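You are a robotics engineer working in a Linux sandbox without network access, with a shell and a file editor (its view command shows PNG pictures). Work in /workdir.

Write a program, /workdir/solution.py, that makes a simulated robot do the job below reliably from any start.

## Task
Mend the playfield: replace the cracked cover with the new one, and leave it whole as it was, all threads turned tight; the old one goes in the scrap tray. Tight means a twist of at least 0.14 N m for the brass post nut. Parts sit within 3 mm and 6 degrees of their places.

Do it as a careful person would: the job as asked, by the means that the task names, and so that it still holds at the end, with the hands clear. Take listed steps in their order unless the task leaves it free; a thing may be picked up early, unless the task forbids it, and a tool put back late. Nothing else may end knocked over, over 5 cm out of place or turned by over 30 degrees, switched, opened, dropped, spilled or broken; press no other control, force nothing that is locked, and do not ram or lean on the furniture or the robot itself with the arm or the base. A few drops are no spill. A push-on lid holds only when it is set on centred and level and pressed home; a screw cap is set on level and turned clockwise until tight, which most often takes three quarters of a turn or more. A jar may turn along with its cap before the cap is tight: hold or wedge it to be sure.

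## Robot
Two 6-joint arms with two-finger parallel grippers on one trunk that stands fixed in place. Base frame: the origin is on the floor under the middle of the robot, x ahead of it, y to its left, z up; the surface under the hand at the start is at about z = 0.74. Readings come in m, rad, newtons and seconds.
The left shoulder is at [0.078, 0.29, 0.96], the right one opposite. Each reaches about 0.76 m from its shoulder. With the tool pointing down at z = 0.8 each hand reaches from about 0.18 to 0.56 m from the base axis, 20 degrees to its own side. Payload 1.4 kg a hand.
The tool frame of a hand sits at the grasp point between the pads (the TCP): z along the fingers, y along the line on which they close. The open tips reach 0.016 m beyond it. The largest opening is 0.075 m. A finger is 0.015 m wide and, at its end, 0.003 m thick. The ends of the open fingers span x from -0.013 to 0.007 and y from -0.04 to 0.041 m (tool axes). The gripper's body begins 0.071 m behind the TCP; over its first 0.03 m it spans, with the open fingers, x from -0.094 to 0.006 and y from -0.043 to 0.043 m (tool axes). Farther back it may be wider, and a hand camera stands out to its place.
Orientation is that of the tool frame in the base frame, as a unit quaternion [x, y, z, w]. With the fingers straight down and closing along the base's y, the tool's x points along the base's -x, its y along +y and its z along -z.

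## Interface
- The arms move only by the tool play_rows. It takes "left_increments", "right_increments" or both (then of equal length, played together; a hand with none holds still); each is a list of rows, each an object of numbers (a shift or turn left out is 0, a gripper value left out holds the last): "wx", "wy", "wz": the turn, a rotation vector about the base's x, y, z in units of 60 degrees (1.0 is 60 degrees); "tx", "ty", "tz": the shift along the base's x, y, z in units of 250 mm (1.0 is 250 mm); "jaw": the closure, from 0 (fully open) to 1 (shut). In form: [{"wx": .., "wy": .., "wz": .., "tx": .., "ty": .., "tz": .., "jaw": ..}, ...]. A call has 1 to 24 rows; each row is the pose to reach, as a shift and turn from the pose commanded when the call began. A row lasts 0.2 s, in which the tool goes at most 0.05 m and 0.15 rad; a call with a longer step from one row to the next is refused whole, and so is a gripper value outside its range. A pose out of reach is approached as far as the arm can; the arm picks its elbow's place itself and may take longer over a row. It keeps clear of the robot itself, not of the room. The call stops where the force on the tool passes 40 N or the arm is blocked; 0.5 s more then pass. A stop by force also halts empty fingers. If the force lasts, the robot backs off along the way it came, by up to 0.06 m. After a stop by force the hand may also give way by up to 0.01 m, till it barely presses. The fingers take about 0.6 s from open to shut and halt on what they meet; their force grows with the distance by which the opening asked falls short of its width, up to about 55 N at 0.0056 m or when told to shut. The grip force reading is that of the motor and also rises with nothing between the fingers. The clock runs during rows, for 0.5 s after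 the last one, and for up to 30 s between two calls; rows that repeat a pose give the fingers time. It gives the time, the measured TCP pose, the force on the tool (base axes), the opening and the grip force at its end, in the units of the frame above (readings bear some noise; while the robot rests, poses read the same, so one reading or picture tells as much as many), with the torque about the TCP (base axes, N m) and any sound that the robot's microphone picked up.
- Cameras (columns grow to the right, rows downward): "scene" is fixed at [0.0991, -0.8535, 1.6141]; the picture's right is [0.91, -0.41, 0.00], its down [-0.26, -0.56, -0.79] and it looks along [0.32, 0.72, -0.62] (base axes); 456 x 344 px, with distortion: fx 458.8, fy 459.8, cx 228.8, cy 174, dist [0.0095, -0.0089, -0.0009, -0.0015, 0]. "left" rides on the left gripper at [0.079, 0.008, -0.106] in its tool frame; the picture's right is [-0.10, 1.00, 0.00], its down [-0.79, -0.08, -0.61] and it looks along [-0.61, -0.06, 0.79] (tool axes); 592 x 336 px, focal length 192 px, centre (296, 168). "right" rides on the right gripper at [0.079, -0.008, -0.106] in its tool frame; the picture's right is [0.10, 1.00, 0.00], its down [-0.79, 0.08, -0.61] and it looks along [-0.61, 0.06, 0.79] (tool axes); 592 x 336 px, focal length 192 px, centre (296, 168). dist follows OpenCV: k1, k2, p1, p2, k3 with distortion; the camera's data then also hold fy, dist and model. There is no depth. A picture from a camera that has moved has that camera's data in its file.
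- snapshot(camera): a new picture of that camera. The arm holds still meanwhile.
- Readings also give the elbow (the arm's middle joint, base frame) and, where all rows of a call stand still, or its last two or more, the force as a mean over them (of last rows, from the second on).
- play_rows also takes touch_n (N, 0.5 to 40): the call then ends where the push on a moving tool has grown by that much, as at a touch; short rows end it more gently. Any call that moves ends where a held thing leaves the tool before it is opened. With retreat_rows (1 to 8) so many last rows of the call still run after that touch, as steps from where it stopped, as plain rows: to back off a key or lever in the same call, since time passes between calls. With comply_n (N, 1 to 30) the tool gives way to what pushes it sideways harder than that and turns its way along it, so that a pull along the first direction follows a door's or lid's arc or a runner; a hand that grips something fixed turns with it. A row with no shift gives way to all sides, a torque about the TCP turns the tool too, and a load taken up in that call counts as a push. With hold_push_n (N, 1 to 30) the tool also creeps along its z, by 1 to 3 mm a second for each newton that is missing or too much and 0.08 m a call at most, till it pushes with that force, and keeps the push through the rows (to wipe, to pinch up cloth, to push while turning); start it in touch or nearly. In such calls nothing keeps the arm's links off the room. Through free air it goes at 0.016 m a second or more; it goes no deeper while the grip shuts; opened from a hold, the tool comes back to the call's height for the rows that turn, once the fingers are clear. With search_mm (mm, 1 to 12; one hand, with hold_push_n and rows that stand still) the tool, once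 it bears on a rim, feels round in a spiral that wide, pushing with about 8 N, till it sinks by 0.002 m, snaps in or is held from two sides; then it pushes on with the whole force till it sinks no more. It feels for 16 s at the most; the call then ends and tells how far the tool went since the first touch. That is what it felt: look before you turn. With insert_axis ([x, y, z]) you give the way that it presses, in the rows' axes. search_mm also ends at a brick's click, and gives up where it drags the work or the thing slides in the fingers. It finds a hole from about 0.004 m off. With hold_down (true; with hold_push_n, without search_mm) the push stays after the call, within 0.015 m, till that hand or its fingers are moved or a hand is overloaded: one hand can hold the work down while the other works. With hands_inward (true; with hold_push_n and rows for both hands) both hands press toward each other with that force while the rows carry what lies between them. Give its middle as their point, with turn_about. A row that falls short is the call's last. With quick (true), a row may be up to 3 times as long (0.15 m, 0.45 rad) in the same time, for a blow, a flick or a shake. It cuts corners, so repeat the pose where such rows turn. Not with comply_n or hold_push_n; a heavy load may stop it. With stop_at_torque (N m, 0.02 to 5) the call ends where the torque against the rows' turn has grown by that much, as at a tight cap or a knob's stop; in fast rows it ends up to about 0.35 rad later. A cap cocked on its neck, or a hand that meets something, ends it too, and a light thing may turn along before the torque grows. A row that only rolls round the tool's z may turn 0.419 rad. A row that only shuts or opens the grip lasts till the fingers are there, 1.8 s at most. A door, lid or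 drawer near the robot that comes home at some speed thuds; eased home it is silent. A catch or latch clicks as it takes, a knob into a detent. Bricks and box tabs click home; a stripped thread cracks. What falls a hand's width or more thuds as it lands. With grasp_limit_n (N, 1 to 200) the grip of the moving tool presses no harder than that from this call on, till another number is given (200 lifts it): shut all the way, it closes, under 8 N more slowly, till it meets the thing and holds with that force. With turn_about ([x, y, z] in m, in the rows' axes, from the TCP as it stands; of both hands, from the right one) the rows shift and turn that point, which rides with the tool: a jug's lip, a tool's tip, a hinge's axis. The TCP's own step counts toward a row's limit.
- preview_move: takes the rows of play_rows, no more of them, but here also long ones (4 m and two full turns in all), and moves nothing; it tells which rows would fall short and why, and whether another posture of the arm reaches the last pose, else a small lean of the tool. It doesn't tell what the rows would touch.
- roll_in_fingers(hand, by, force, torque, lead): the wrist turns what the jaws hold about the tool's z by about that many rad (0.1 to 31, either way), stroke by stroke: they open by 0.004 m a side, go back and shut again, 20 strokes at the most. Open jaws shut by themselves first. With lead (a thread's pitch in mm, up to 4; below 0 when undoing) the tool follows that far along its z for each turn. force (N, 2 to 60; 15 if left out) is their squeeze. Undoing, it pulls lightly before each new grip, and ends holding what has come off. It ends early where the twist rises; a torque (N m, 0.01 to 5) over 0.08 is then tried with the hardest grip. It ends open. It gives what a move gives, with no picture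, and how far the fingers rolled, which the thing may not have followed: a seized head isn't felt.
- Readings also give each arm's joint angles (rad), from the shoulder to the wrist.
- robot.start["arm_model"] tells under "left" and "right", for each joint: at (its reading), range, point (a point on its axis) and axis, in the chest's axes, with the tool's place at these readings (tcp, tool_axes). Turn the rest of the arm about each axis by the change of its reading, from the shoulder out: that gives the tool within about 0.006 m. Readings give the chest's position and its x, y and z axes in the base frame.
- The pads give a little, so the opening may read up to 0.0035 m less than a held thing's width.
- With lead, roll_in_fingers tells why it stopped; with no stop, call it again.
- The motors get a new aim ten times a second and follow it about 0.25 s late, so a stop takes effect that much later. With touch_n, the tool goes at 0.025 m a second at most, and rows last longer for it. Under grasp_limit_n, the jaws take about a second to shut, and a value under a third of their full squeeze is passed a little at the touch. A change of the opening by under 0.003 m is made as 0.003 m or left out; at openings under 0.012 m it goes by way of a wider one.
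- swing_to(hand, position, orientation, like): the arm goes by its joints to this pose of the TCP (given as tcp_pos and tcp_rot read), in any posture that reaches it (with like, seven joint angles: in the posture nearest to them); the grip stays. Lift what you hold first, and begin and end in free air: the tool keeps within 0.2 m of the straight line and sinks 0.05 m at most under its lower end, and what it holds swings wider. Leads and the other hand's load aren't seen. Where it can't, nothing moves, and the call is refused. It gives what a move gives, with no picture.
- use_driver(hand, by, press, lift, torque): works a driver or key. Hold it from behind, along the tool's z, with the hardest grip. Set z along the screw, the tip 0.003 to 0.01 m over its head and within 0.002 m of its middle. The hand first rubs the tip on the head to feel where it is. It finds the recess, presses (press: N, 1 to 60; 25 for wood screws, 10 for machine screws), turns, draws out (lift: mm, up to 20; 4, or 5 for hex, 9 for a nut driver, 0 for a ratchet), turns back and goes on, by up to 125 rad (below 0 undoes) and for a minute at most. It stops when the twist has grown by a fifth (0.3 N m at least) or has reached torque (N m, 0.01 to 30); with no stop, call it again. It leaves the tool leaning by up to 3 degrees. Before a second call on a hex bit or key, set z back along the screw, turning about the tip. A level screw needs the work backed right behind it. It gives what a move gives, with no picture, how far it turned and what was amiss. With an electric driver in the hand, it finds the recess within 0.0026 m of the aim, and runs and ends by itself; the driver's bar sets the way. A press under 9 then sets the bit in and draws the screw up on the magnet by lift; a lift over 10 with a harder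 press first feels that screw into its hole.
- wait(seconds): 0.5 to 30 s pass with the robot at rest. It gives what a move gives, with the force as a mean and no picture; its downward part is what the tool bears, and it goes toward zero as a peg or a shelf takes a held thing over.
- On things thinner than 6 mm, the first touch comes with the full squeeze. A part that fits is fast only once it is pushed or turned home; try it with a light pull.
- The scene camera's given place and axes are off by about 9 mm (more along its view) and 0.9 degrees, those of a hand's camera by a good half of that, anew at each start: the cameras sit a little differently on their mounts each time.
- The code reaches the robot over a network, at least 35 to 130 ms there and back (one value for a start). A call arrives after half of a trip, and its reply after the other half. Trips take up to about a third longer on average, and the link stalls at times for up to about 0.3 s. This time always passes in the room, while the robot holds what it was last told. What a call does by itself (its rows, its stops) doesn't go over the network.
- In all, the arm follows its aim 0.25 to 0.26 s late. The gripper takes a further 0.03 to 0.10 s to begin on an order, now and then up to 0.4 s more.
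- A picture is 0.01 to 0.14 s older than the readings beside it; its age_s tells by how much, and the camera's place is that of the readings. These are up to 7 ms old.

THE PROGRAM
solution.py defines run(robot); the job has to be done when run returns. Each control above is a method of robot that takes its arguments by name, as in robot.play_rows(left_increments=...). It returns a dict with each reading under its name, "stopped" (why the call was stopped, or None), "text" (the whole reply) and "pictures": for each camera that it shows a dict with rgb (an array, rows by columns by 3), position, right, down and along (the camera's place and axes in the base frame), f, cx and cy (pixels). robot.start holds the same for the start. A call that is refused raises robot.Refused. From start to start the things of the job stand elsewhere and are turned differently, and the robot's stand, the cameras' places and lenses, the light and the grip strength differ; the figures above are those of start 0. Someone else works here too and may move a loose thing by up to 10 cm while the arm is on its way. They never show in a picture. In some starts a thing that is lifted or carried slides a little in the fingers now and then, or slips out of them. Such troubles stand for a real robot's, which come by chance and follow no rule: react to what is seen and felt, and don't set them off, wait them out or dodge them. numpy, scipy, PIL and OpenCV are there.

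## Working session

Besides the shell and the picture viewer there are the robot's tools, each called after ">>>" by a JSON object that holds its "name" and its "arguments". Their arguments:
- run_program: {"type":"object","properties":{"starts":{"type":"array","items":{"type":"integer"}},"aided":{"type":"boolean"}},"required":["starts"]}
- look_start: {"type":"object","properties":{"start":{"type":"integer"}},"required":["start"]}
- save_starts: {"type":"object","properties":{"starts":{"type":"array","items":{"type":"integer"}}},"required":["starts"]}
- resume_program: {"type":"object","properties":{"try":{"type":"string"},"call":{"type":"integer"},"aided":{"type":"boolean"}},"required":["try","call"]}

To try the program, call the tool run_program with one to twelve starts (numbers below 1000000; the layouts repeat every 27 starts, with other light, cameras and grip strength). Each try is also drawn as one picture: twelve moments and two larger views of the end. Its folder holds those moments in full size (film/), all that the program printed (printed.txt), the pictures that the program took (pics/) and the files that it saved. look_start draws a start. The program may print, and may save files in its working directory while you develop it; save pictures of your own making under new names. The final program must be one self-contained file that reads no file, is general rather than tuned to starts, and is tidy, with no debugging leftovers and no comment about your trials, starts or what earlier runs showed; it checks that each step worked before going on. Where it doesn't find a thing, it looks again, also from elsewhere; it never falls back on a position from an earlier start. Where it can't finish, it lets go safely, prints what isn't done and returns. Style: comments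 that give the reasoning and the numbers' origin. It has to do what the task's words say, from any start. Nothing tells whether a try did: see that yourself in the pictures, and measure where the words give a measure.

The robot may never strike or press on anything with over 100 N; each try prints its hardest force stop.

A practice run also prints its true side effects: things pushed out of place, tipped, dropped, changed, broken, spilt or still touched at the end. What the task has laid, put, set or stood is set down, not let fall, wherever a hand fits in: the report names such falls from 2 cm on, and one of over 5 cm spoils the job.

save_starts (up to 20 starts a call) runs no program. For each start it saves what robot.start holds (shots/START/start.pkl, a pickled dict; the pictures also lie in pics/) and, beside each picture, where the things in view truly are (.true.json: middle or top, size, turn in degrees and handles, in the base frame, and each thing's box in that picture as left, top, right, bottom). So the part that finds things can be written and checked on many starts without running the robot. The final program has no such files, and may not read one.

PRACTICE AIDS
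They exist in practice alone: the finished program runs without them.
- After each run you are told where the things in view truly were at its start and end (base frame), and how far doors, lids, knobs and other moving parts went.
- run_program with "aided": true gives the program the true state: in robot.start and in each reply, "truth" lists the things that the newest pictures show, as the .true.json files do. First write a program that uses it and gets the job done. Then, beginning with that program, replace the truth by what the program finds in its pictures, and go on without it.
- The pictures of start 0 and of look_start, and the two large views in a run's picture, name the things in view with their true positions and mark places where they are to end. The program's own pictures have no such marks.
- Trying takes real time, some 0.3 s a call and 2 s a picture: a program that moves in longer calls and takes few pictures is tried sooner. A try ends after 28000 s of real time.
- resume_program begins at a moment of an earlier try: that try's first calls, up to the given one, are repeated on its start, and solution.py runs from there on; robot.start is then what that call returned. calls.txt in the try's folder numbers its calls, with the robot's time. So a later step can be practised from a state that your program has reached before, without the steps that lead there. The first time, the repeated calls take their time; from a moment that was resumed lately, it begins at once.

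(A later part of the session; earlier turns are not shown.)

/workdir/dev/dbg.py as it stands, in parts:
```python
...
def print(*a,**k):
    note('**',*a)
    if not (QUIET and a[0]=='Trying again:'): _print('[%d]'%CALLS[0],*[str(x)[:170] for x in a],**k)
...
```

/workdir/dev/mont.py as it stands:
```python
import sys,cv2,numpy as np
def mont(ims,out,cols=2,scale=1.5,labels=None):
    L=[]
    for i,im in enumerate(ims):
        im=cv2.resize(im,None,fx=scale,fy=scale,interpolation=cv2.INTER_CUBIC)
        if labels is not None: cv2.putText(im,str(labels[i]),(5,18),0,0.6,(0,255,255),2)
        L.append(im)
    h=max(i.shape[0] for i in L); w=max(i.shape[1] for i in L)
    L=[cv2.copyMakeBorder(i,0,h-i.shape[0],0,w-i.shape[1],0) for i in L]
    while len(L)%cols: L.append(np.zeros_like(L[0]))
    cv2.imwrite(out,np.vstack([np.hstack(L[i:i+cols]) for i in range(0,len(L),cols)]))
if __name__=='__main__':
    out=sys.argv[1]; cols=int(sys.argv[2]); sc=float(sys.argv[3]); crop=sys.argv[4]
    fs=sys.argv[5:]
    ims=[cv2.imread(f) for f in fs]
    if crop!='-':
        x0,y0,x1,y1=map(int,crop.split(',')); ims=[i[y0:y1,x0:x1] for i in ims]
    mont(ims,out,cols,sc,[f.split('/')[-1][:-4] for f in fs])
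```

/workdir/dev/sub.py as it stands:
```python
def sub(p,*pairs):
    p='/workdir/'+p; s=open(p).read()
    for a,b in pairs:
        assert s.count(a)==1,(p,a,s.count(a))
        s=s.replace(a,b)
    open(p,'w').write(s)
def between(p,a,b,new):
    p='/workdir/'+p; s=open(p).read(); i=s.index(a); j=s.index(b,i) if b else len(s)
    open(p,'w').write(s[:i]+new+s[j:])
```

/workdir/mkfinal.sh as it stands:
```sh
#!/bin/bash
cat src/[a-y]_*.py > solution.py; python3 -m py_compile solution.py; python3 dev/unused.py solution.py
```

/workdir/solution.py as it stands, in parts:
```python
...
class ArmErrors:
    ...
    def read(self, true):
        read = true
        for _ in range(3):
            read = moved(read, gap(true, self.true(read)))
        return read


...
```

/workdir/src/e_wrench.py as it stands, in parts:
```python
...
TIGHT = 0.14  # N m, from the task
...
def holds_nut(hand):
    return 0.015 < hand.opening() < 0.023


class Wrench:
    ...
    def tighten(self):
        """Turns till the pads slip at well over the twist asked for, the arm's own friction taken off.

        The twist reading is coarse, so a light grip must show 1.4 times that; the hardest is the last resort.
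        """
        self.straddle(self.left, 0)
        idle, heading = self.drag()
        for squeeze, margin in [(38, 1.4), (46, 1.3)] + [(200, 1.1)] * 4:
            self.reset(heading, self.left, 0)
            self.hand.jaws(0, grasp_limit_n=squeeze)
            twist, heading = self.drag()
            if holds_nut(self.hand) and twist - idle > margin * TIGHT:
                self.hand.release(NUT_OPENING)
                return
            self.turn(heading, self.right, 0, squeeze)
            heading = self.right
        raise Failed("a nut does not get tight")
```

```bash
cd /workdir; printf '\n' >> src/e_wrench.py; ./mkfinal.sh; grep -n -B4 'what is in the way$' solution.py; grep -n "truth\|pickle\|open(" solution.py; cp -r src old/src_035; python3 -c "
for n in range(400,430): print(n,n%27,end='; ')"
```

```text
unused: ['run']
attrs never read: []
long lines []
1231-            heading = self.right
1232-        raise Failed("a nut does not get tight")
1233-
1234-
1235:# ---------------------------------------------------------------- what is in the way
400 22; 401 23; 402 24; 403 25; 404 26; 405 0; 406 1; 407 2; 408 3; 409 4; 410 5; 411 6; 412 7; 413 8; 414 9; 415 10; 416 11; 417 12; 418 13; 419 14; 420 15; 421 16; 422 17; 423 18; 424 19; 425 20; 426 21; 427 22; 428 23; 429 24; 
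```

>>> {"name": "run_program", "arguments": {"starts": [402]}}

```text
start 402: the program ran to its end; ended at 818 s after 366 calls; force stops 0; side effects: none; picture: runs/035_start402/film.png
truly, at the start (base frame, m): new cover middle [0.249, 0.313, 0.755], turned -70.0 degrees; brass post nut middle [0.472, 0.226, 0.803], turned -78.0 degrees; brass post nut middle [0.374, 0.169, 0.803], turned -78.0 degrees; cracked cover middle [0.423, 0.197, 0.794], turned -78.0 degrees; scrap top [0.465, -0.034, 0.744], turned -78.0 degrees; cover rest middle [0.24, 0.316, 0.747], turned -70.0 degrees; scrap tray middle [0.465, -0.034, 0.752], turned -78.0 degrees; playfield leaflet middle [0.663, 0.211, 0.873], turned -78.0 degrees; long shooter spring middle [0.502, -0.292, 0.784], turned -78.0 degrees
truly, at the end (base frame, m): new cover middle [0.424, 0.197, 0.794], turned -79.0 degrees; brass post nut middle [0.472, 0.226, 0.803], turned -58.0 degrees; brass post nut middle [0.374, 0.169, 0.803], turned -58.0 degrees; cracked cover middle [0.461, -0.04, 0.745], turned -78.0 degrees; scrap top [0.465, -0.034, 0.744], turned -78.0 degrees; cover rest middle [0.24, 0.316, 0.747], turned -70.0 degrees; shooter rod middle [0.55, -0.527, 0.841], turned -78.0 degrees; brass shooter collar middle [0.522, -0.39, 0.755], turned -78.0 degrees; short barrel spring middle [0.512, -0.341, 0.759], turned -78.0 degrees; long shooter spring middle [0.502, -0.292, 0.784], turned -78.0 degrees; spring peg block middle [0.512, -0.341, 0.75], turned -78.0 degrees; shooter housing middle [0.581, -0.674, 0.762], turned -78.0 degrees
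```

```bash
cd /workdir; cat dev/t25.py; cat dev/e17.py; for r in runs/031_*; do echo $r; python3 dev/t25.py $(basename $r) | tail -n 4 | cut -c1-400; cat $r/printed.txt | tail -n 4 | cut -c1-250; done 2>&1 | head -70
```

```text
import pickle,glob,sys,re,numpy as np
for f in sorted(glob.glob(f'/workdir/runs/{sys.argv[1]}*/log.pkl')):
    L=pickle.load(open(f,'rb')); out=[]
    oc=[t for t in L[0]['truth']+L[1]['truth'] if t['name']=='cracked cover'][0]
    R=np.radians(oc['yaw']); c=np.array(oc['centre'][:2])
    for post in ((-53,60),(-17,-48)):
        seq=[]; p=c+np.array([[np.cos(R),-np.sin(R)],[np.sin(R),np.cos(R)]])@(np.array(post)-[-35,6])/1e3
        for l in L:
            for t in l['truth'] or []:
                if t['name']=='brass post nut' and l['tag'] in('put_nut_on','retighten','probe') and np.linalg.norm(t['centre'][:2]-p)<.004 and t['centre'][2]<.804:
                    s=round(t['yaw'])
                    if not seq or seq[-1][1]!=s: seq.append((l['call'],s))
        out.append(' '.join('%d:%d'%s for s in seq))
    print(f.split('/')[-2][4:],*out,sep=' | ')
    print('    ',' '.join(m[1]+(':'+m[2]+'o'*(float(m[3])>.03) if m[2] else '>') for t in open(f.replace('log.pkl','trace.txt')) for m in [re.match(r'\[(\d+) t\d+\] +(?:drag 0(\S+) w (\S+)|>> reti)',t)] if m and int(m[1])<=max(l['call'] for l in L if l['tag']=='retighten')+60)[:230])
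# whole job, then probe how tight the nuts are: yaw after ever harder squeezes
def probe(job):
    for post in (FAR,NEAR):
        TAG[0]='probe'; w=job.wrench(post); job.use(job.left); w.look_over(w.right,w.left); w.straddle(w.left,0); idle,hd=w.drag(); out=[]
        def yaw():
            job.left.look(learn=False)
            return ([round(t['yaw']) for t in job.robot.truth or [] if t['name']=='brass post nut' and norm(t['centre'][:2]-w.foot[:2])<.03] or [np.nan])[0]
        y0=yaw()
        for sq in (18,24,30,38,46):
            w.reset(hd,w.left,0); job.left.jaws(0,grasp_limit_n=sq); tw,hd=w.drag(); out.append('%d:%.2f:%s'%(sq,tw-idle,y0-yaw()))
        job.left.release(NUT_OPENING); print(post,*out)
def run(robot):
    try: work(Spy(robot)); JOB[0].robot and probe(JOB[0])
    except Exception: _print(traceback.format_exc()[-350:])
    dump()
runs/031_start253
start253 | 277:55 313:39 444:25 505:24 545:23 | 362:-46 408:-73 481:-74 613:-75
     290:.052o 299:.228 309:.248 375:.055o 384:.207 394:.220 404:.310 406> 421:.063o 430:.227 440:.262 442> 457:.042o 466:.192 476:.237 494:.058o 504:.162
[174] Trying again: the left hand lost what it held
[188] Trying again: the left hand lost what it held
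[547] 0 18:0.10:1 24:0.11:1 30:0.14:1 38:0.15:1 46:0.19:2
[615] 2 18:0.09:0 24:0.08:0 30:0.12:0 38:0.13:0 46:0.19:1
runs/031_start297
start297 | 239:-17 265:-30 366:-44 437:-45 447:-46 457:-48 | 314:-49 340:-57 485:-60 515:-61 525:-63
     252:.053o 261:.300 327:.045o 336:.253 338> 353:.052o 362:.257 364> 379:.040o 388:.245 406:.060o 416:.180 426:.213
[459] 0 18:0.12:0 24:0.15:0 30:0.17:1 38:0.20:2 46:0.22:4
[527] 2 18:0.10:3 24:0.13:3 30:0.19:3 38:0.15:4 46:0.27:6
runs/031_start304
start304 | 205:-26 241:-40 366:-55 437:-56 477:-57 | 292:-46 328:-62 413:-72 525:-73 545:-74
     218:.048o 227:.222 237:.252 305:.038o 314:.228 324:.265 326> 343:.055o 352:.192 362:.252 364> 379:.053o 388:.200 398:.222 408:.322 426:.053o
[479] 0 18:0.07:1 24:0.10:1 30:0.13:1 38:0.17:1 46:0.20:2
[547] 2 18:0.06:0 24:0.13:0 30:0.17:1 38:0.16:1 46:0.20:2
runs/031_start307
start307 | 247:-23 285:-37 408:-51 495:-52 515:-53 | 336:-42 372:-59 447:-61 573:-62
     262:.058o 271:.230 281:.287 349:.047o 358:.227 368:.270 370> 385:.073o 394:.217 404:.292 406> 423:.050o 432:.215 442:.260 464:.070o 474:.143
[517] 0 18:0.07:0 24:0.10:0 30:0.13:1 38:0.16:1 46:0.21:2
[585] 2 18:0.08:0 24:0.10:0 30:0.11:0 38:0.16:1 46:0.19:1
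runs/031_start310
start310 | 252:54 278:33 384:25 411:26 437:25 467:24 477:23 | 332:-21 358:-32 411:-33 525:-34 545:-35
     265:.058o 274:.295 345:.072o 354:.285 356> 371:.063o 380:.290 382> 397:.055o 406:.260 426:.080o 436:.200 446:.195
[479] 0 18:0.12:1 24:0.11:1 30:0.16:1 38:0.20:2 46:0.23:3
[547] 2 18:0.10:0 24:0.13:0 30:0.16:1 38:0.21:1 46:0.24:2
runs/031_start321
start321 | 204:-34 242:-48 363:-62 436:-63 466:-64 | 291:-43 327:-59 400:-60 516:-61 536:-62
     219:.043o 228:.208 238:.263 304:.057o 313:.225 323:.245 325> 340:.048o 349:.220 359:.270 361> 376:.040o 385:.215 395:.253 415:.045o 425:.130
[468] 0 18:0.08:0 24:0.13:1 30:0.15:1 38:0.17:1 46:0.22:2
[538] 2 18:0.09:0 24:0.11:0 30:0.15:1 38:0.18:1 46:0.22:2
```

View /workdir/runs/035_start402/film.png

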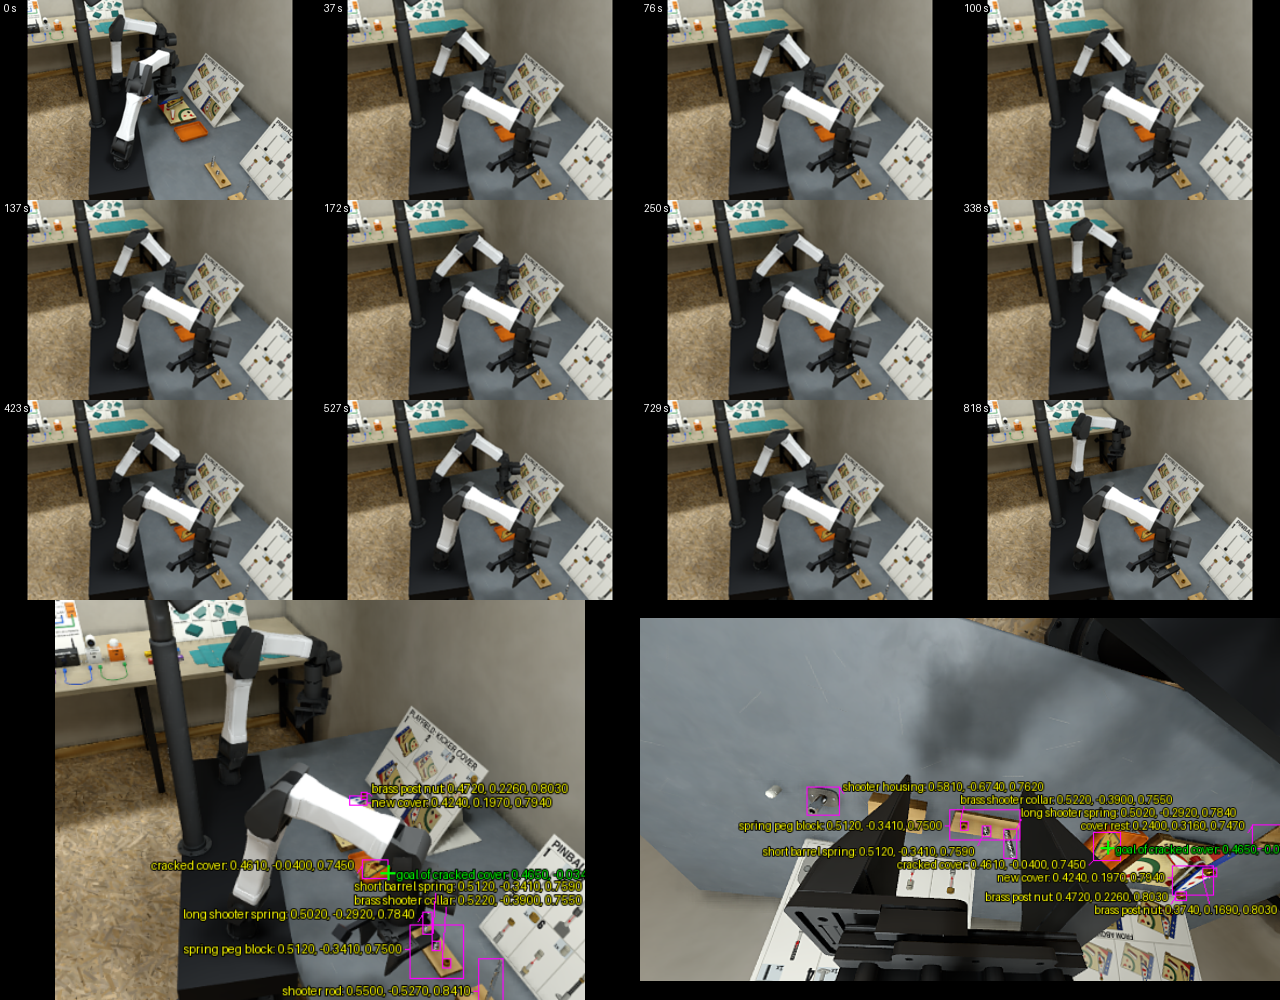

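```bash
cd /workdir; cat > /tmp/ed.py <<'E'
exec(open('/workdir/dev/sub.py').read())
sub('src/e_wrench.py',
('''            if holds_nut(self.hand) and twist - idle > margin * TIGHT:
''','''            if holds_nut(self.hand) and twist - idle > margin * TIGHT:
                print(f"A nut is tight: it holds {twist - idle:.2f} N m.")
'''))
E
python3 /tmp/ed.py; ./mkfinal.sh; rm -rf old/src_035; cp -r src old/src_036; cp solution.py old/final_036.py
```

```text
unused: ['run']
attrs never read: []
long lines []
```

>>> {"name": "run_program", "arguments": {"starts": [403,404,405,406,408,411,412,414,415,418,421,429]}}

```text
start 403: the program ran to its end; ended at 857 s after 373 calls; force stops 0; side effects: none; picture: runs/036_start403/film.png
truly, at the start (base frame, m): new cover middle [0.377, 0.345, 0.755], turned -91.0 degrees; brass post nut middle [0.508, 0.19, 0.803], turned -78.0 degrees; brass post nut middle [0.409, 0.133, 0.803], turned -78.0 degrees; cracked cover middle [0.459, 0.162, 0.794], turned -78.0 degrees; scrap top [0.5, -0.07, 0.744], turned -78.0 degrees; cover rest middle [0.37, 0.351, 0.747], turned -91.0 degrees; scrap tray middle [0.5, -0.07, 0.752], turned -78.0 degrees
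truly, at the end (base frame, m): new cover middle [0.459, 0.162, 0.794], turned -79.0 degrees; brass post nut middle [0.508, 0.19, 0.803], turned 46.0 degrees; brass post nut middle [0.409, 0.133, 0.803], turned -67.0 degrees; cracked cover middle [0.492, -0.078, 0.745], turned -79.0 degrees; scrap top [0.5, -0.07, 0.744], turned -78.0 degrees; cover rest middle [0.37, 0.351, 0.747], turned -91.0 degrees; long shooter spring middle [0.538, -0.327, 0.784], turned -78.0 degrees; brass shooter collar middle [0.558, -0.425, 0.755], turned -78.0 degrees; short barrel spring middle [0.548, -0.376, 0.759], turned -78.0 degrees; spring peg block middle [0.548, -0.376, 0.75], turned -78.0 degrees
A nut is tight: it holds 0.31 N m.
A nut is tight: it holds 0.28 N m.
A nut is tight: it holds 0.21 N m.
A nut is tight: it holds 0.23 N m.

start 404: the program ran to its end; ended at 856 s after 392 calls; force stops 0; side effects: none; picture: runs/036_start404/film.png
truly, at the start (base frame, m): new cover middle [0.387, 0.243, 0.755], turned -70.0 degrees; brass post nut middle [0.508, 0.119, 0.803], turned -78.0 degrees; brass post nut middle [0.409, 0.062, 0.803], turned -78.0 degrees; cracked cover middle [0.459, 0.091, 0.794], turned -78.0 degrees; scrap top [0.5, -0.14, 0.744], turned -78.0 degrees; cover rest middle [0.378, 0.246, 0.747], turned -70.0 degrees; scrap tray middle [0.5, -0.14, 0.752], turned -78.0 degrees; playfield leaflet middle [0.698, 0.104, 0.873], turned -78.0 degrees
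truly, at the end (base frame, m): new cover middle [0.458, 0.091, 0.794], turned -79.0 degrees; brass post nut middle [0.508, 0.119, 0.803], turned -68.0 degrees; brass post nut middle [0.409, 0.062, 0.803], turned -66.0 degrees; cracked cover middle [0.503, -0.141, 0.745], turned -79.0 degrees; scrap top [0.5, -0.134, 0.744], turned -79.0 degrees; long shooter spring middle [0.538, -0.398, 0.784], turned -78.0 degrees; short barrel spring middle [0.548, -0.447, 0.759], turned -78.0 degrees; cover rest middle [0.378, 0.246, 0.747], turned -70.0 degrees; spring peg block middle [0.548, -0.447, 0.75], turned -78.0 degrees; shooter rod middle [0.586, -0.633, 0.841], turned -78.0 degrees
A nut is tight: it holds 0.25 N m.
A nut is tight: it holds 0.23 N m.
A nut is tight: it holds 0.23 N m.
A nut is tight: it holds 0.22 N m.

start 405: the program ran to its end; ended at 857 s after 406 calls; force stops 0; side effects: none; picture: runs/036_start405/film.png
truly, at the start (base frame, m): new cover middle [0.388, 0.198, 0.755], turned -79.0 degrees; brass post nut middle [0.543, 0.084, 0.803], turned -78.0 degrees; brass post nut middle [0.445, 0.027, 0.803], turned -78.0 degrees; cracked cover middle [0.494, 0.056, 0.794], turned -78.0 degrees; scrap top [0.535, -0.176, 0.744], turned -78.0 degrees; cover rest middle [0.38, 0.202, 0.747], turned -79.0 degrees; scrap tray middle [0.535, -0.176, 0.752], turned -78.0 degrees; long shooter spring middle [0.573, -0.434, 0.784], turned -78.0 degrees
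truly, at the end (base frame, m): new cover middle [0.494, 0.055, 0.794], turned -78.0 degrees; brass post nut middle [0.543, 0.084, 0.803], turned -49.0 degrees; brass post nut middle [0.445, 0.027, 0.803], turned -63.0 degrees; cracked cover middle [0.538, -0.178, 0.745], turned -79.0 degrees; long shooter spring middle [0.573, -0.434, 0.784], turned -78.0 degrees; cover rest middle [0.38, 0.202, 0.747], turned -79.0 degrees; short barrel spring middle [0.583, -0.482, 0.759], turned -78.0 degrees; spring peg block middle [0.583, -0.482, 0.75], turned -78.0 degrees; shooter rod middle [0.621, -0.669, 0.841], turned -78.0 degrees
A nut is tight: it holds 0.20 N m.
A nut is tight: it holds 0.20 N m.
A nut is tight: it holds 0.21 N m.
A nut is tight: it holds 0.20 N m.

start 406: the program ran to its end; ended at 821 s after 364 calls; force stops 0; side effects: none; picture: runs/036_start406/film.png
truly, at the start (base frame, m): new cover middle [0.487, 0.285, 0.755], turned -48.0 degrees; brass post nut middle [0.508, 0.119, 0.803], turned -78.0 degrees; brass post nut middle [0.409, 0.062, 0.803], turned -78.0 degrees; cracked cover middle [0.459, 0.091, 0.794], turned -78.0 degrees; scrap top [0.5, -0.14, 0.744], turned -78.0 degrees; cover rest middle [0.478, 0.284, 0.747], turned -48.0 degrees; scrap tray middle [0.5, -0.14, 0.752], turned -78.0 degrees; playfield leaflet middle [0.698, 0.104, 0.873], turned -78.0 degrees
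truly, at the end (base frame, m): new cover middle [0.458, 0.091, 0.794], turned -78.0 degrees; brass post nut middle [0.409, 0.062, 0.803], turned -57.0 degrees; cracked cover middle [0.501, -0.147, 0.745], turned -79.0 degrees; long shooter spring middle [0.538, -0.398, 0.784], turned -78.0 degrees; short barrel spring middle [0.548, -0.447, 0.759], turned -78.0 degrees; brass shooter collar middle [0.558, -0.496, 0.755], turned -78.0 degrees; spring peg block middle [0.548, -0.447, 0.75], turned -78.0 degrees; cover rest middle [0.478, 0.284, 0.747], turned -48.0 degrees; shooter rod middle [0.586, -0.633, 0.841], turned -78.0 degrees
A nut is tight: it holds 0.22 N m.
A nut is tight: it holds 0.20 N m.
A nut is tight: it holds 0.22 N m.
A nut is tight: it holds 0.28 N m.

start 408: the program ran to its end; ended at 829 s after 363 calls; force stops 0; side effects: none; picture: runs/036_start408/film.png
truly, at the start (base frame, m): new cover middle [0.491, 0.381, 0.755], turned -66.0 degrees; brass post nut middle [0.543, 0.226, 0.803], turned -78.0 degrees; brass post nut middle [0.445, 0.169, 0.803], turned -78.0 degrees; cracked cover middle [0.494, 0.197, 0.794], turned -78.0 degrees; scrap top [0.535, -0.034, 0.744], turned -78.0 degrees; cover rest middle [0.482, 0.384, 0.747], turned -66.0 degrees; scrap tray middle [0.535, -0.034, 0.752], turned -78.0 degrees
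truly, at the end (base frame, m): new cover middle [0.494, 0.198, 0.794], turned -78.0 degrees; brass post nut middle [0.543, 0.226, 0.803], turned -65.0 degrees; brass post nut middle [0.445, 0.169, 0.803], turned -67.0 degrees; cracked cover middle [0.536, -0.038, 0.745], turned -78.0 degrees; scrap top [0.535, -0.035, 0.744], turned -78.0 degrees; cover rest middle [0.482, 0.384, 0.747], turned -66.0 degrees; brass shooter collar middle [0.593, -0.39, 0.755], turned -78.0 degrees; short barrel spring middle [0.583, -0.341, 0.759], turned -78.0 degrees; long shooter spring middle [0.573, -0.292, 0.784], turned -78.0 degrees; spring peg block middle [0.583, -0.341, 0.75], turned -78.0 degrees; shooter housing middle [0.651, -0.674, 0.762], turned -78.0 degrees
A nut is tight: it holds 0.21 N m.
A nut is tight: it holds 0.21 N m.
A nut is tight: it holds 0.25 N m.
A nut is tight: it holds 0.21 N m.

start 411: the program ran to its end; ended at 832 s after 379 calls; force stops 0; side effects: none; picture: runs/036_start411/film.png
truly, at the start (base frame, m): new cover middle [0.381, 0.187, 0.755], turned -101.0 degrees; brass post nut middle [0.508, 0.049, 0.803], turned -78.0 degrees; brass post nut middle [0.409, -0.008, 0.803], turned -78.0 degrees; cracked cover middle [0.459, 0.02, 0.794], turned -78.0 degrees; scrap top [0.5, -0.211, 0.744], turned -78.0 degrees; cover rest middle [0.375, 0.195, 0.747], turned -101.0 degrees; scrap tray middle [0.5, -0.211, 0.752], turned -78.0 degrees; playfield leaflet middle [0.698, 0.034, 0.873], turned -78.0 degrees
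truly, at the end (base frame, m): new cover middle [0.458, 0.02, 0.794], turned -78.0 degrees; brass post nut middle [0.508, 0.049, 0.803], turned -61.0 degrees; brass post nut middle [0.409, -0.008, 0.803], turned -68.0 degrees; cracked cover middle [0.501, -0.216, 0.745], turned -79.0 degrees; long shooter spring middle [0.538, -0.469, 0.784], turned -78.0 degrees; spring peg block middle [0.548, -0.518, 0.75], turned -78.0 degrees; cover rest middle [0.375, 0.195, 0.747], turned -101.0 degrees; scrap tray middle [0.5, -0.211, 0.752], turned -78.0 degrees; shooter rod middle [0.586, -0.704, 0.841], turned -78.0 degrees
A nut is tight: it holds 0.25 N m.
A nut is tight: it holds 0.22 N m.
A nut is tight: it holds 0.25 N m.
A nut is tight: it holds 0.25 N m.

start 412: the program ran to its end; ended at 840 s after 373 calls; force stops 0; side effects: none; picture: runs/036_start412/film.png
truly, at the start (base frame, m): new cover middle [0.328, 0.283, 0.755], turned -71.0 degrees; brass post nut middle [0.508, 0.19, 0.803], turned -78.0 degrees; brass post nut middle [0.409, 0.133, 0.803], turned -78.0 degrees; cracked cover middle [0.459, 0.162, 0.794], turned -78.0 degrees; scrap top [0.5, -0.07, 0.744], turned -78.0 degrees; cover rest middle [0.32, 0.287, 0.747], turned -71.0 degrees; scrap tray middle [0.5, -0.07, 0.752], turned -78.0 degrees; playfield leaflet middle [0.698, 0.175, 0.873], turned -78.0 degrees; long shooter spring middle [0.538, -0.327, 0.784], turned -78.0 degrees
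truly, at the end (base frame, m): new cover middle [0.458, 0.162, 0.794], turned -78.0 degrees; brass post nut middle [0.508, 0.19, 0.803], turned -62.0 degrees; brass post nut middle [0.409, 0.133, 0.803], turned -66.0 degrees; cover rest middle [0.32, 0.287, 0.747], turned -71.0 degrees; brass shooter collar middle [0.558, -0.425, 0.755], turned -78.0 degrees; long shooter spring middle [0.538, -0.327, 0.784], turned -78.0 degrees; short barrel spring middle [0.548, -0.376, 0.759], turned -78.0 degrees; spring peg block middle [0.548, -0.376, 0.75], turned -78.0 degrees
A nut is tight: it holds 0.23 N m.
A nut is tight: it holds 0.21 N m.
A nut is tight: it holds 0.22 N m.
A nut is tight: it holds 0.20 N m.

start 414: the program ran to its end; ended at 881 s after 426 calls; force stops 0; side effects: none; picture: runs/036_start414/film.png
truly, at the start (base frame, m): new cover middle [0.335, 0.184, 0.755], turned -85.0 degrees; brass post nut middle [0.543, 0.084, 0.803], turned -78.0 degrees; brass post nut middle [0.445, 0.027, 0.803], turned -78.0 degrees; cracked cover middle [0.494, 0.056, 0.794], turned -78.0 degrees; scrap top [0.535, -0.176, 0.744], turned -78.0 degrees; cover rest middle [0.328, 0.189, 0.747], turned -85.0 degrees; scrap tray middle [0.535, -0.176, 0.752], turned -78.0 degrees; long shooter spring middle [0.573, -0.434, 0.784], turned -78.0 degrees
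truly, at the end (base frame, m): new cover middle [0.494, 0.056, 0.794], turned -78.0 degrees; brass post nut middle [0.543, 0.084, 0.803], turned -84.0 degrees; brass post nut middle [0.445, 0.027, 0.803], turned -66.0 degrees; cracked cover middle [0.536, -0.18, 0.745], turned -79.0 degrees; scrap top [0.535, -0.176, 0.744], turned -78.0 degrees; long shooter spring middle [0.573, -0.434, 0.784], turned -78.0 degrees; cover rest middle [0.328, 0.189, 0.747], turned -85.0 degrees; spring peg block middle [0.583, -0.482, 0.75], turned -78.0 degrees; shooter rod middle [0.621, -0.669, 0.841], turned -78.0 degrees
A nut is tight: it holds 0.22 N m.
A nut is tight: it holds 0.22 N m.
A nut is tight: it holds 0.20 N m.
A nut is tight: it holds 0.24 N m.

start 415: the program ran to its end; ended at 911 s after 413 calls; force stops 0; side effects: none; picture: runs/036_start415/film.png
truly, at the start (base frame, m): new cover middle [0.518, 0.351, 0.755], turned -56.0 degrees; brass post nut middle [0.579, 0.19, 0.803], turned -78.0 degrees; brass post nut middle [0.48, 0.133, 0.803], turned -78.0 degrees; cracked cover middle [0.529, 0.162, 0.794], turned -78.0 degrees; scrap top [0.571, -0.07, 0.744], turned -78.0 degrees; cover rest middle [0.509, 0.353, 0.747], turned -56.0 degrees; scrap tray middle [0.571, -0.07, 0.752], turned -78.0 degrees
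truly, at the end (base frame, m): new cover middle [0.53, 0.161, 0.794], turned -79.0 degrees; brass post nut middle [0.579, 0.19, 0.803], turned -52.0 degrees; brass post nut middle [0.48, 0.133, 0.803], turned -136.0 degrees; cracked cover middle [0.571, -0.074, 0.745], turned -78.0 degrees; scrap top [0.571, -0.07, 0.744], turned -78.0 degrees; cover rest middle [0.509, 0.353, 0.747], turned -56.0 degrees; long shooter spring middle [0.608, -0.327, 0.784], turned -78.0 degrees; short barrel spring middle [0.618, -0.376, 0.759], turned -78.0 degrees; brass shooter collar middle [0.628, -0.425, 0.755], turned -78.0 degrees; spring peg block middle [0.618, -0.376, 0.75], turned -78.0 degrees
A nut is tight: it holds 0.22 N m.
A nut is tight: it holds 0.21 N m.
A nut is tight: it holds 0.22 N m.
A nut is tight: it holds 0.29 N m.

start 418: the program ran to its end; ended at 926 s after 464 calls; force stops 0; side effects: none; picture: runs/036_start418/film.png
truly, at the start (base frame, m): new cover middle [0.489, 0.161, 0.755], turned -62.0 degrees; brass post nut middle [0.543, 0.013, 0.803], turned -78.0 degrees; brass post nut middle [0.445, -0.044, 0.803], turned -78.0 degrees; cracked cover middle [0.494, -0.015, 0.794], turned -78.0 degrees; scrap top [0.535, -0.247, 0.744], turned -78.0 degrees; cover rest middle [0.48, 0.163, 0.747], turned -62.0 degrees; scrap tray middle [0.535, -0.247, 0.752], turned -78.0 degrees
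truly, at the end (base frame, m): new cover middle [0.495, -0.015, 0.794], turned -78.0 degrees; brass post nut middle [0.543, 0.013, 0.803], turned 26.0 degrees; brass post nut middle [0.445, -0.044, 0.803], turned -37.0 degrees; cracked cover middle [0.536, -0.251, 0.745], turned -78.0 degrees; scrap top [0.535, -0.247, 0.744], turned -78.0 degrees; spring peg block middle [0.583, -0.553, 0.75], turned -78.0 degrees; brass shooter collar middle [0.593, -0.602, 0.755], turned -78.0 degrees; scrap tray middle [0.535, -0.247, 0.752], turned -78.0 degrees; cover rest middle [0.48, 0.163, 0.747], turned -62.0 degrees
A nut is tight: it holds 0.20 N m.
A nut is tight: it holds 0.24 N m.
A nut is tight: it holds 0.21 N m.
A nut is tight: it holds 0.21 N m.

start 421: the program ran to its end; ended at 918 s after 444 calls; force stops 0; side effects: none; picture: runs/036_start421/film.png
truly, at the start (base frame, m): new cover middle [0.474, 0.173, 0.755], turned -115.0 degrees; brass post nut middle [0.543, 0.013, 0.803], turned -78.0 degrees; brass post nut middle [0.445, -0.044, 0.803], turned -78.0 degrees; cracked cover middle [0.494, -0.015, 0.794], turned -78.0 degrees; scrap top [0.535, -0.247, 0.744], turned -78.0 degrees; cover rest middle [0.47, 0.181, 0.747], turned -115.0 degrees; scrap tray middle [0.535, -0.247, 0.752], turned -78.0 degrees; long shooter spring middle [0.573, -0.504, 0.784], turned -78.0 degrees
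truly, at the end (base frame, m): new cover middle [0.494, -0.016, 0.794], turned -78.0 degrees; brass post nut middle [0.543, 0.013, 0.803], turned -77.0 degrees; brass post nut middle [0.445, -0.044, 0.803], turned -28.0 degrees; cracked cover middle [0.539, -0.249, 0.745], turned -78.0 degrees; scrap top [0.535, -0.247, 0.744], turned -78.0 degrees; long shooter spring middle [0.573, -0.504, 0.784], turned -78.0 degrees; short barrel spring middle [0.583, -0.553, 0.759], turned -78.0 degrees; spring peg block middle [0.583, -0.553, 0.75], turned -78.0 degrees; brass shooter collar middle [0.593, -0.602, 0.755], turned -78.0 degrees; scrap tray middle [0.535, -0.247, 0.752], turned -78.0 degrees; cover rest middle [0.47, 0.181, 0.747], turned -115.0 degrees
A nut is tight: it holds 0.23 N m.
A nut is tight: it holds 0.23 N m.
A nut is tight: it holds 0.23 N m.
A nut is tight: it holds 0.22 N m.

start 429: the program ran to its end; ended at 971 s after 434 calls; force stops 0; side effects: none; picture: runs/036_start429/film.png
truly, at the start (base frame, m): new cover middle [0.249, 0.313, 0.755], turned -70.0 degrees; brass post nut middle [0.472, 0.226, 0.803], turned -78.0 degrees; brass post nut middle [0.374, 0.169, 0.803], turned -78.0 degrees; cracked cover middle [0.423, 0.197, 0.794], turned -78.0 degrees; scrap top [0.465, -0.034, 0.744], turned -78.0 degrees; cover rest middle [0.24, 0.316, 0.747], turned -70.0 degrees; scrap tray middle [0.465, -0.034, 0.752], turned -78.0 degrees; long shooter spring middle [0.502, -0.292, 0.784], turned -78.0 degrees
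truly, at the end (base frame, m): new cover middle [0.423, 0.197, 0.794], turned -79.0 degrees; brass post nut middle [0.472, 0.226, 0.803], turned -71.0 degrees; brass post nut middle [0.374, 0.169, 0.803], turned -148.0 degrees; cracked cover middle [0.46, -0.04, 0.745], turned -78.0 degrees; scrap top [0.465, -0.034, 0.744], turned -78.0 degrees; cover rest middle [0.241, 0.315, 0.747], turned -70.0 degrees; brass shooter collar middle [0.522, -0.39, 0.755], turned -78.0 degrees; short barrel spring middle [0.512, -0.341, 0.759], turned -78.0 degrees; long shooter spring middle [0.502, -0.292, 0.784], turned -78.0 degrees; spring peg block middle [0.512, -0.341, 0.75], turned -78.0 degrees; shooter housing middle [0.581, -0.674, 0.762], turned -78.0 degrees
Trying again: the fingers missed a cover
Trying again: the fingers did not fit round a cover
A nut is tight: it holds 0.19 N m.
A nut is tight: it holds 0.20 N m.
A nut is tight: it holds 0.20 N m.
A nut is tight: it holds 0.21 N m.
```

```bash
cd /workdir; cmp solution.py old/final_036.py && echo same; ls runs/036_start429 runs/036_start429/pics | head -40; ls runs/036_start429/pics | wc -l; ls runs/036_start429/film; sed -n '95,175p' runs/036_start429/calls.txt | cut -c1-110
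```

```text
same
runs/036_start429:
calls.txt
film
film.png
pics
printed.txt
solution.py

runs/036_start429/pics:
000_left.json
000_left.png
000_right.json
000_right.png
000_scene.json
000_scene.png
004_right.json
004_right.png
008_left.json
008_left.png
011_left.json
011_left.png
013_left.json
013_left.png
016_left.json
016_left.png
018_left.json
018_left.png
072_left.json
072_left.png
076_left.json
076_left.png
079_left.json
079_left.png
081_left.json
081_left.png
083_left.json
083_left.png
086_left.json
086_left.png
129_left.json
184
00_0s.png
01_42s.png
02_82s.png
03_106s.png
04_135s.png
05_192s.png
06_244s.png
07_376s.png
08_509s.png
09_633s.png
10_876s.png
11_971s.png
95 266.8 s play_rows
96 268.2 s play_rows
97 269.6 s play_rows
98 274.8 s play_rows
99 274.9 s snapshot
100 276.7 s play_rows
101 277.7 s play_rows
102 278.9 s play_rows
103 279.0 s snapshot
104 282.5 s play_rows
105 282.6 s snapshot
106 285.7 s play_rows
107 285.8 s snapshot
108 305.4 s play_rows
109 305.5 s snapshot
110 307.4 s play_rows
111 307.5 s snapshot
112 308.9 s play_rows
113 309.0 s snapshot
114 310.0 s play_rows
115 310.1 s snapshot
116 312.8 s play_rows
117 314.4 s play_rows
118 314.4 s snapshot
119 320.6 s play_rows
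120 321.9 s play_rows
121 321.9 s snapshot
122 324.3 s play_rows
123 324.4 s snapshot
124 327.1 s play_rows
125 328.1 s play_rows
126 329.3 s play_rows
127 332.6 s play_rows
128 332.6 s snapshot
129 333.9 s play_rows
130 333.9 s snapshot
131 353.4 s play_rows
132 358.9 s play_rows
133 360.5 s play_rows
134 360.6 s snapshot
135 376.0 s snapshot
136 382.1 s play_rows
137 383.7 s play_rows
138 388.0 s play_rows
139 388.1 s snapshot
140 389.9 s play_rows
141 390.0 s snapshot
142 391.7 s play_rows
143 391.8 s snapshot
144 395.2 s play_rows
145 396.2 s play_rows
146 397.4 s play_rows
147 399.9 s play_rows
148 400.0 s snapshot
149 429.9 s play_rows
150 429.9 s snapshot
151 431.6 s play_rows
152 431.7 s snapshot
153 433.2 s play_rows
154 433.3 s snapshot
155 434.3 s play_rows
156 434.4 s snapshot
157 436.8 s play_rows
158 437.6 s play_rows
159 438.6 s play_rows
160 439.8 s play_rows
161 444.4 s play_rows
162 444.4 s snapshot
163 464.2 s play_rows
164 464.3 s snapshot
165 466.1 s play_rows
166 466.1 s snapshot
167 467.6 s play_rows
168 467.7 s snapshot
169 470.1 s play_rows
170 471.7 s play_rows
171 471.8 s snapshot
172 477.1 s play_rows
173 477.2 s snapshot
174 478.3 s play_rows
175 478.4 s snapshot
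```

```bash
cd /workdir; cat > dev/pics.py <<'E'
# pics.py cols scale run:call ...  (pictures of a plain run; call -1 = last)
import sys,glob,cv2
sys.path.insert(0,'/workdir/dev')
from mont import mont
ims=[];lab=[]
for a in sys.argv[3:]:
    run,calls=a.split(':'); fs=sorted(glob.glob(f'/workdir/runs/{run}/pics/*.png'),key=lambda f:int(f.split('/')[-1].split('_')[0]))
    for c in map(int,calls.split(',')):
        f=fs[c] if c<0 else min(fs,key=lambda f:abs(int(f.split('/')[-1].split('_')[0])-c))
        ims.append(cv2.imread(f)); lab.append(run[-3:]+' '+f.split('/')[-1][:-4])
mont(ims,'/workdir/v/a.png',int(sys.argv[1]),float(sys.argv[2]),lab)
E
ls runs/036_start429/pics | grep png | sed -n '14,50p' | tr '\n' ' '; python3 dev/pics.py 3 1.0 036_start429:123,128,130,134,141,143,148,156,162,166,168,171
```

```text
083_left.png 086_left.png 129_left.png 133_left.png 135_left.png 137_left.png 140_left.png 142_left.png 144_left.png 146_left.png 149_left.png 153_left.png 155_left.png 160_left.png 162_left.png 167_right.png 168_right.png 173_left.png 175_left.png 177_left.png 183_left.png 186_left.png 188_left.png 190_left.png 192_left.png 198_left.png 201_left.png 203_left.png 205_left.png 208_left.png 210_left.png 212_left.png 214_left.png 216_left.png 220_left.png 223_left.png 225_left.png 
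```

View /workdir/v/a.png

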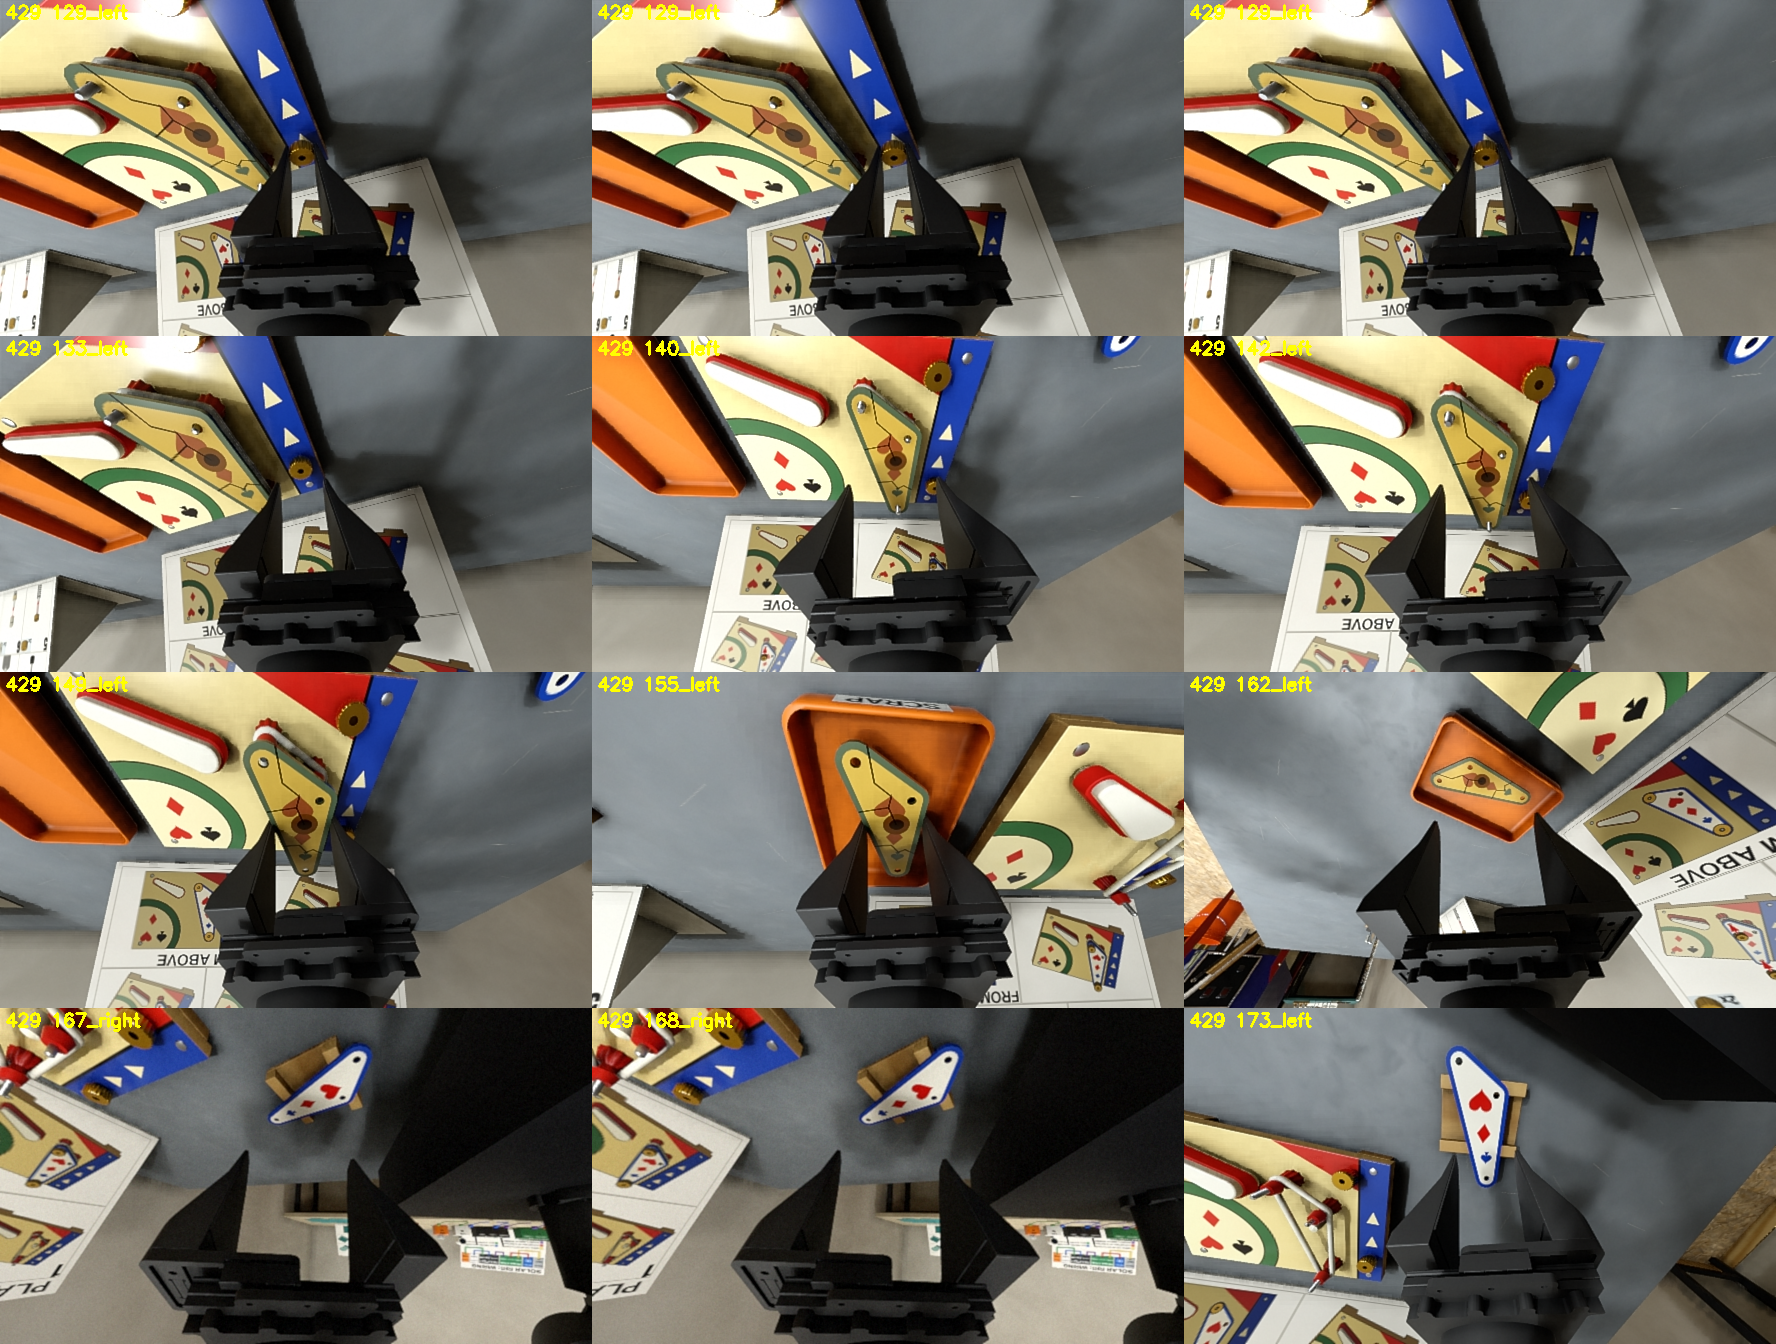

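```bash
cd /workdir; python3 dev/pics.py 3 1.0 036_start429:8,175,177,183,186,188,190,192,198,201,205,208
```

```text
(no output)
```

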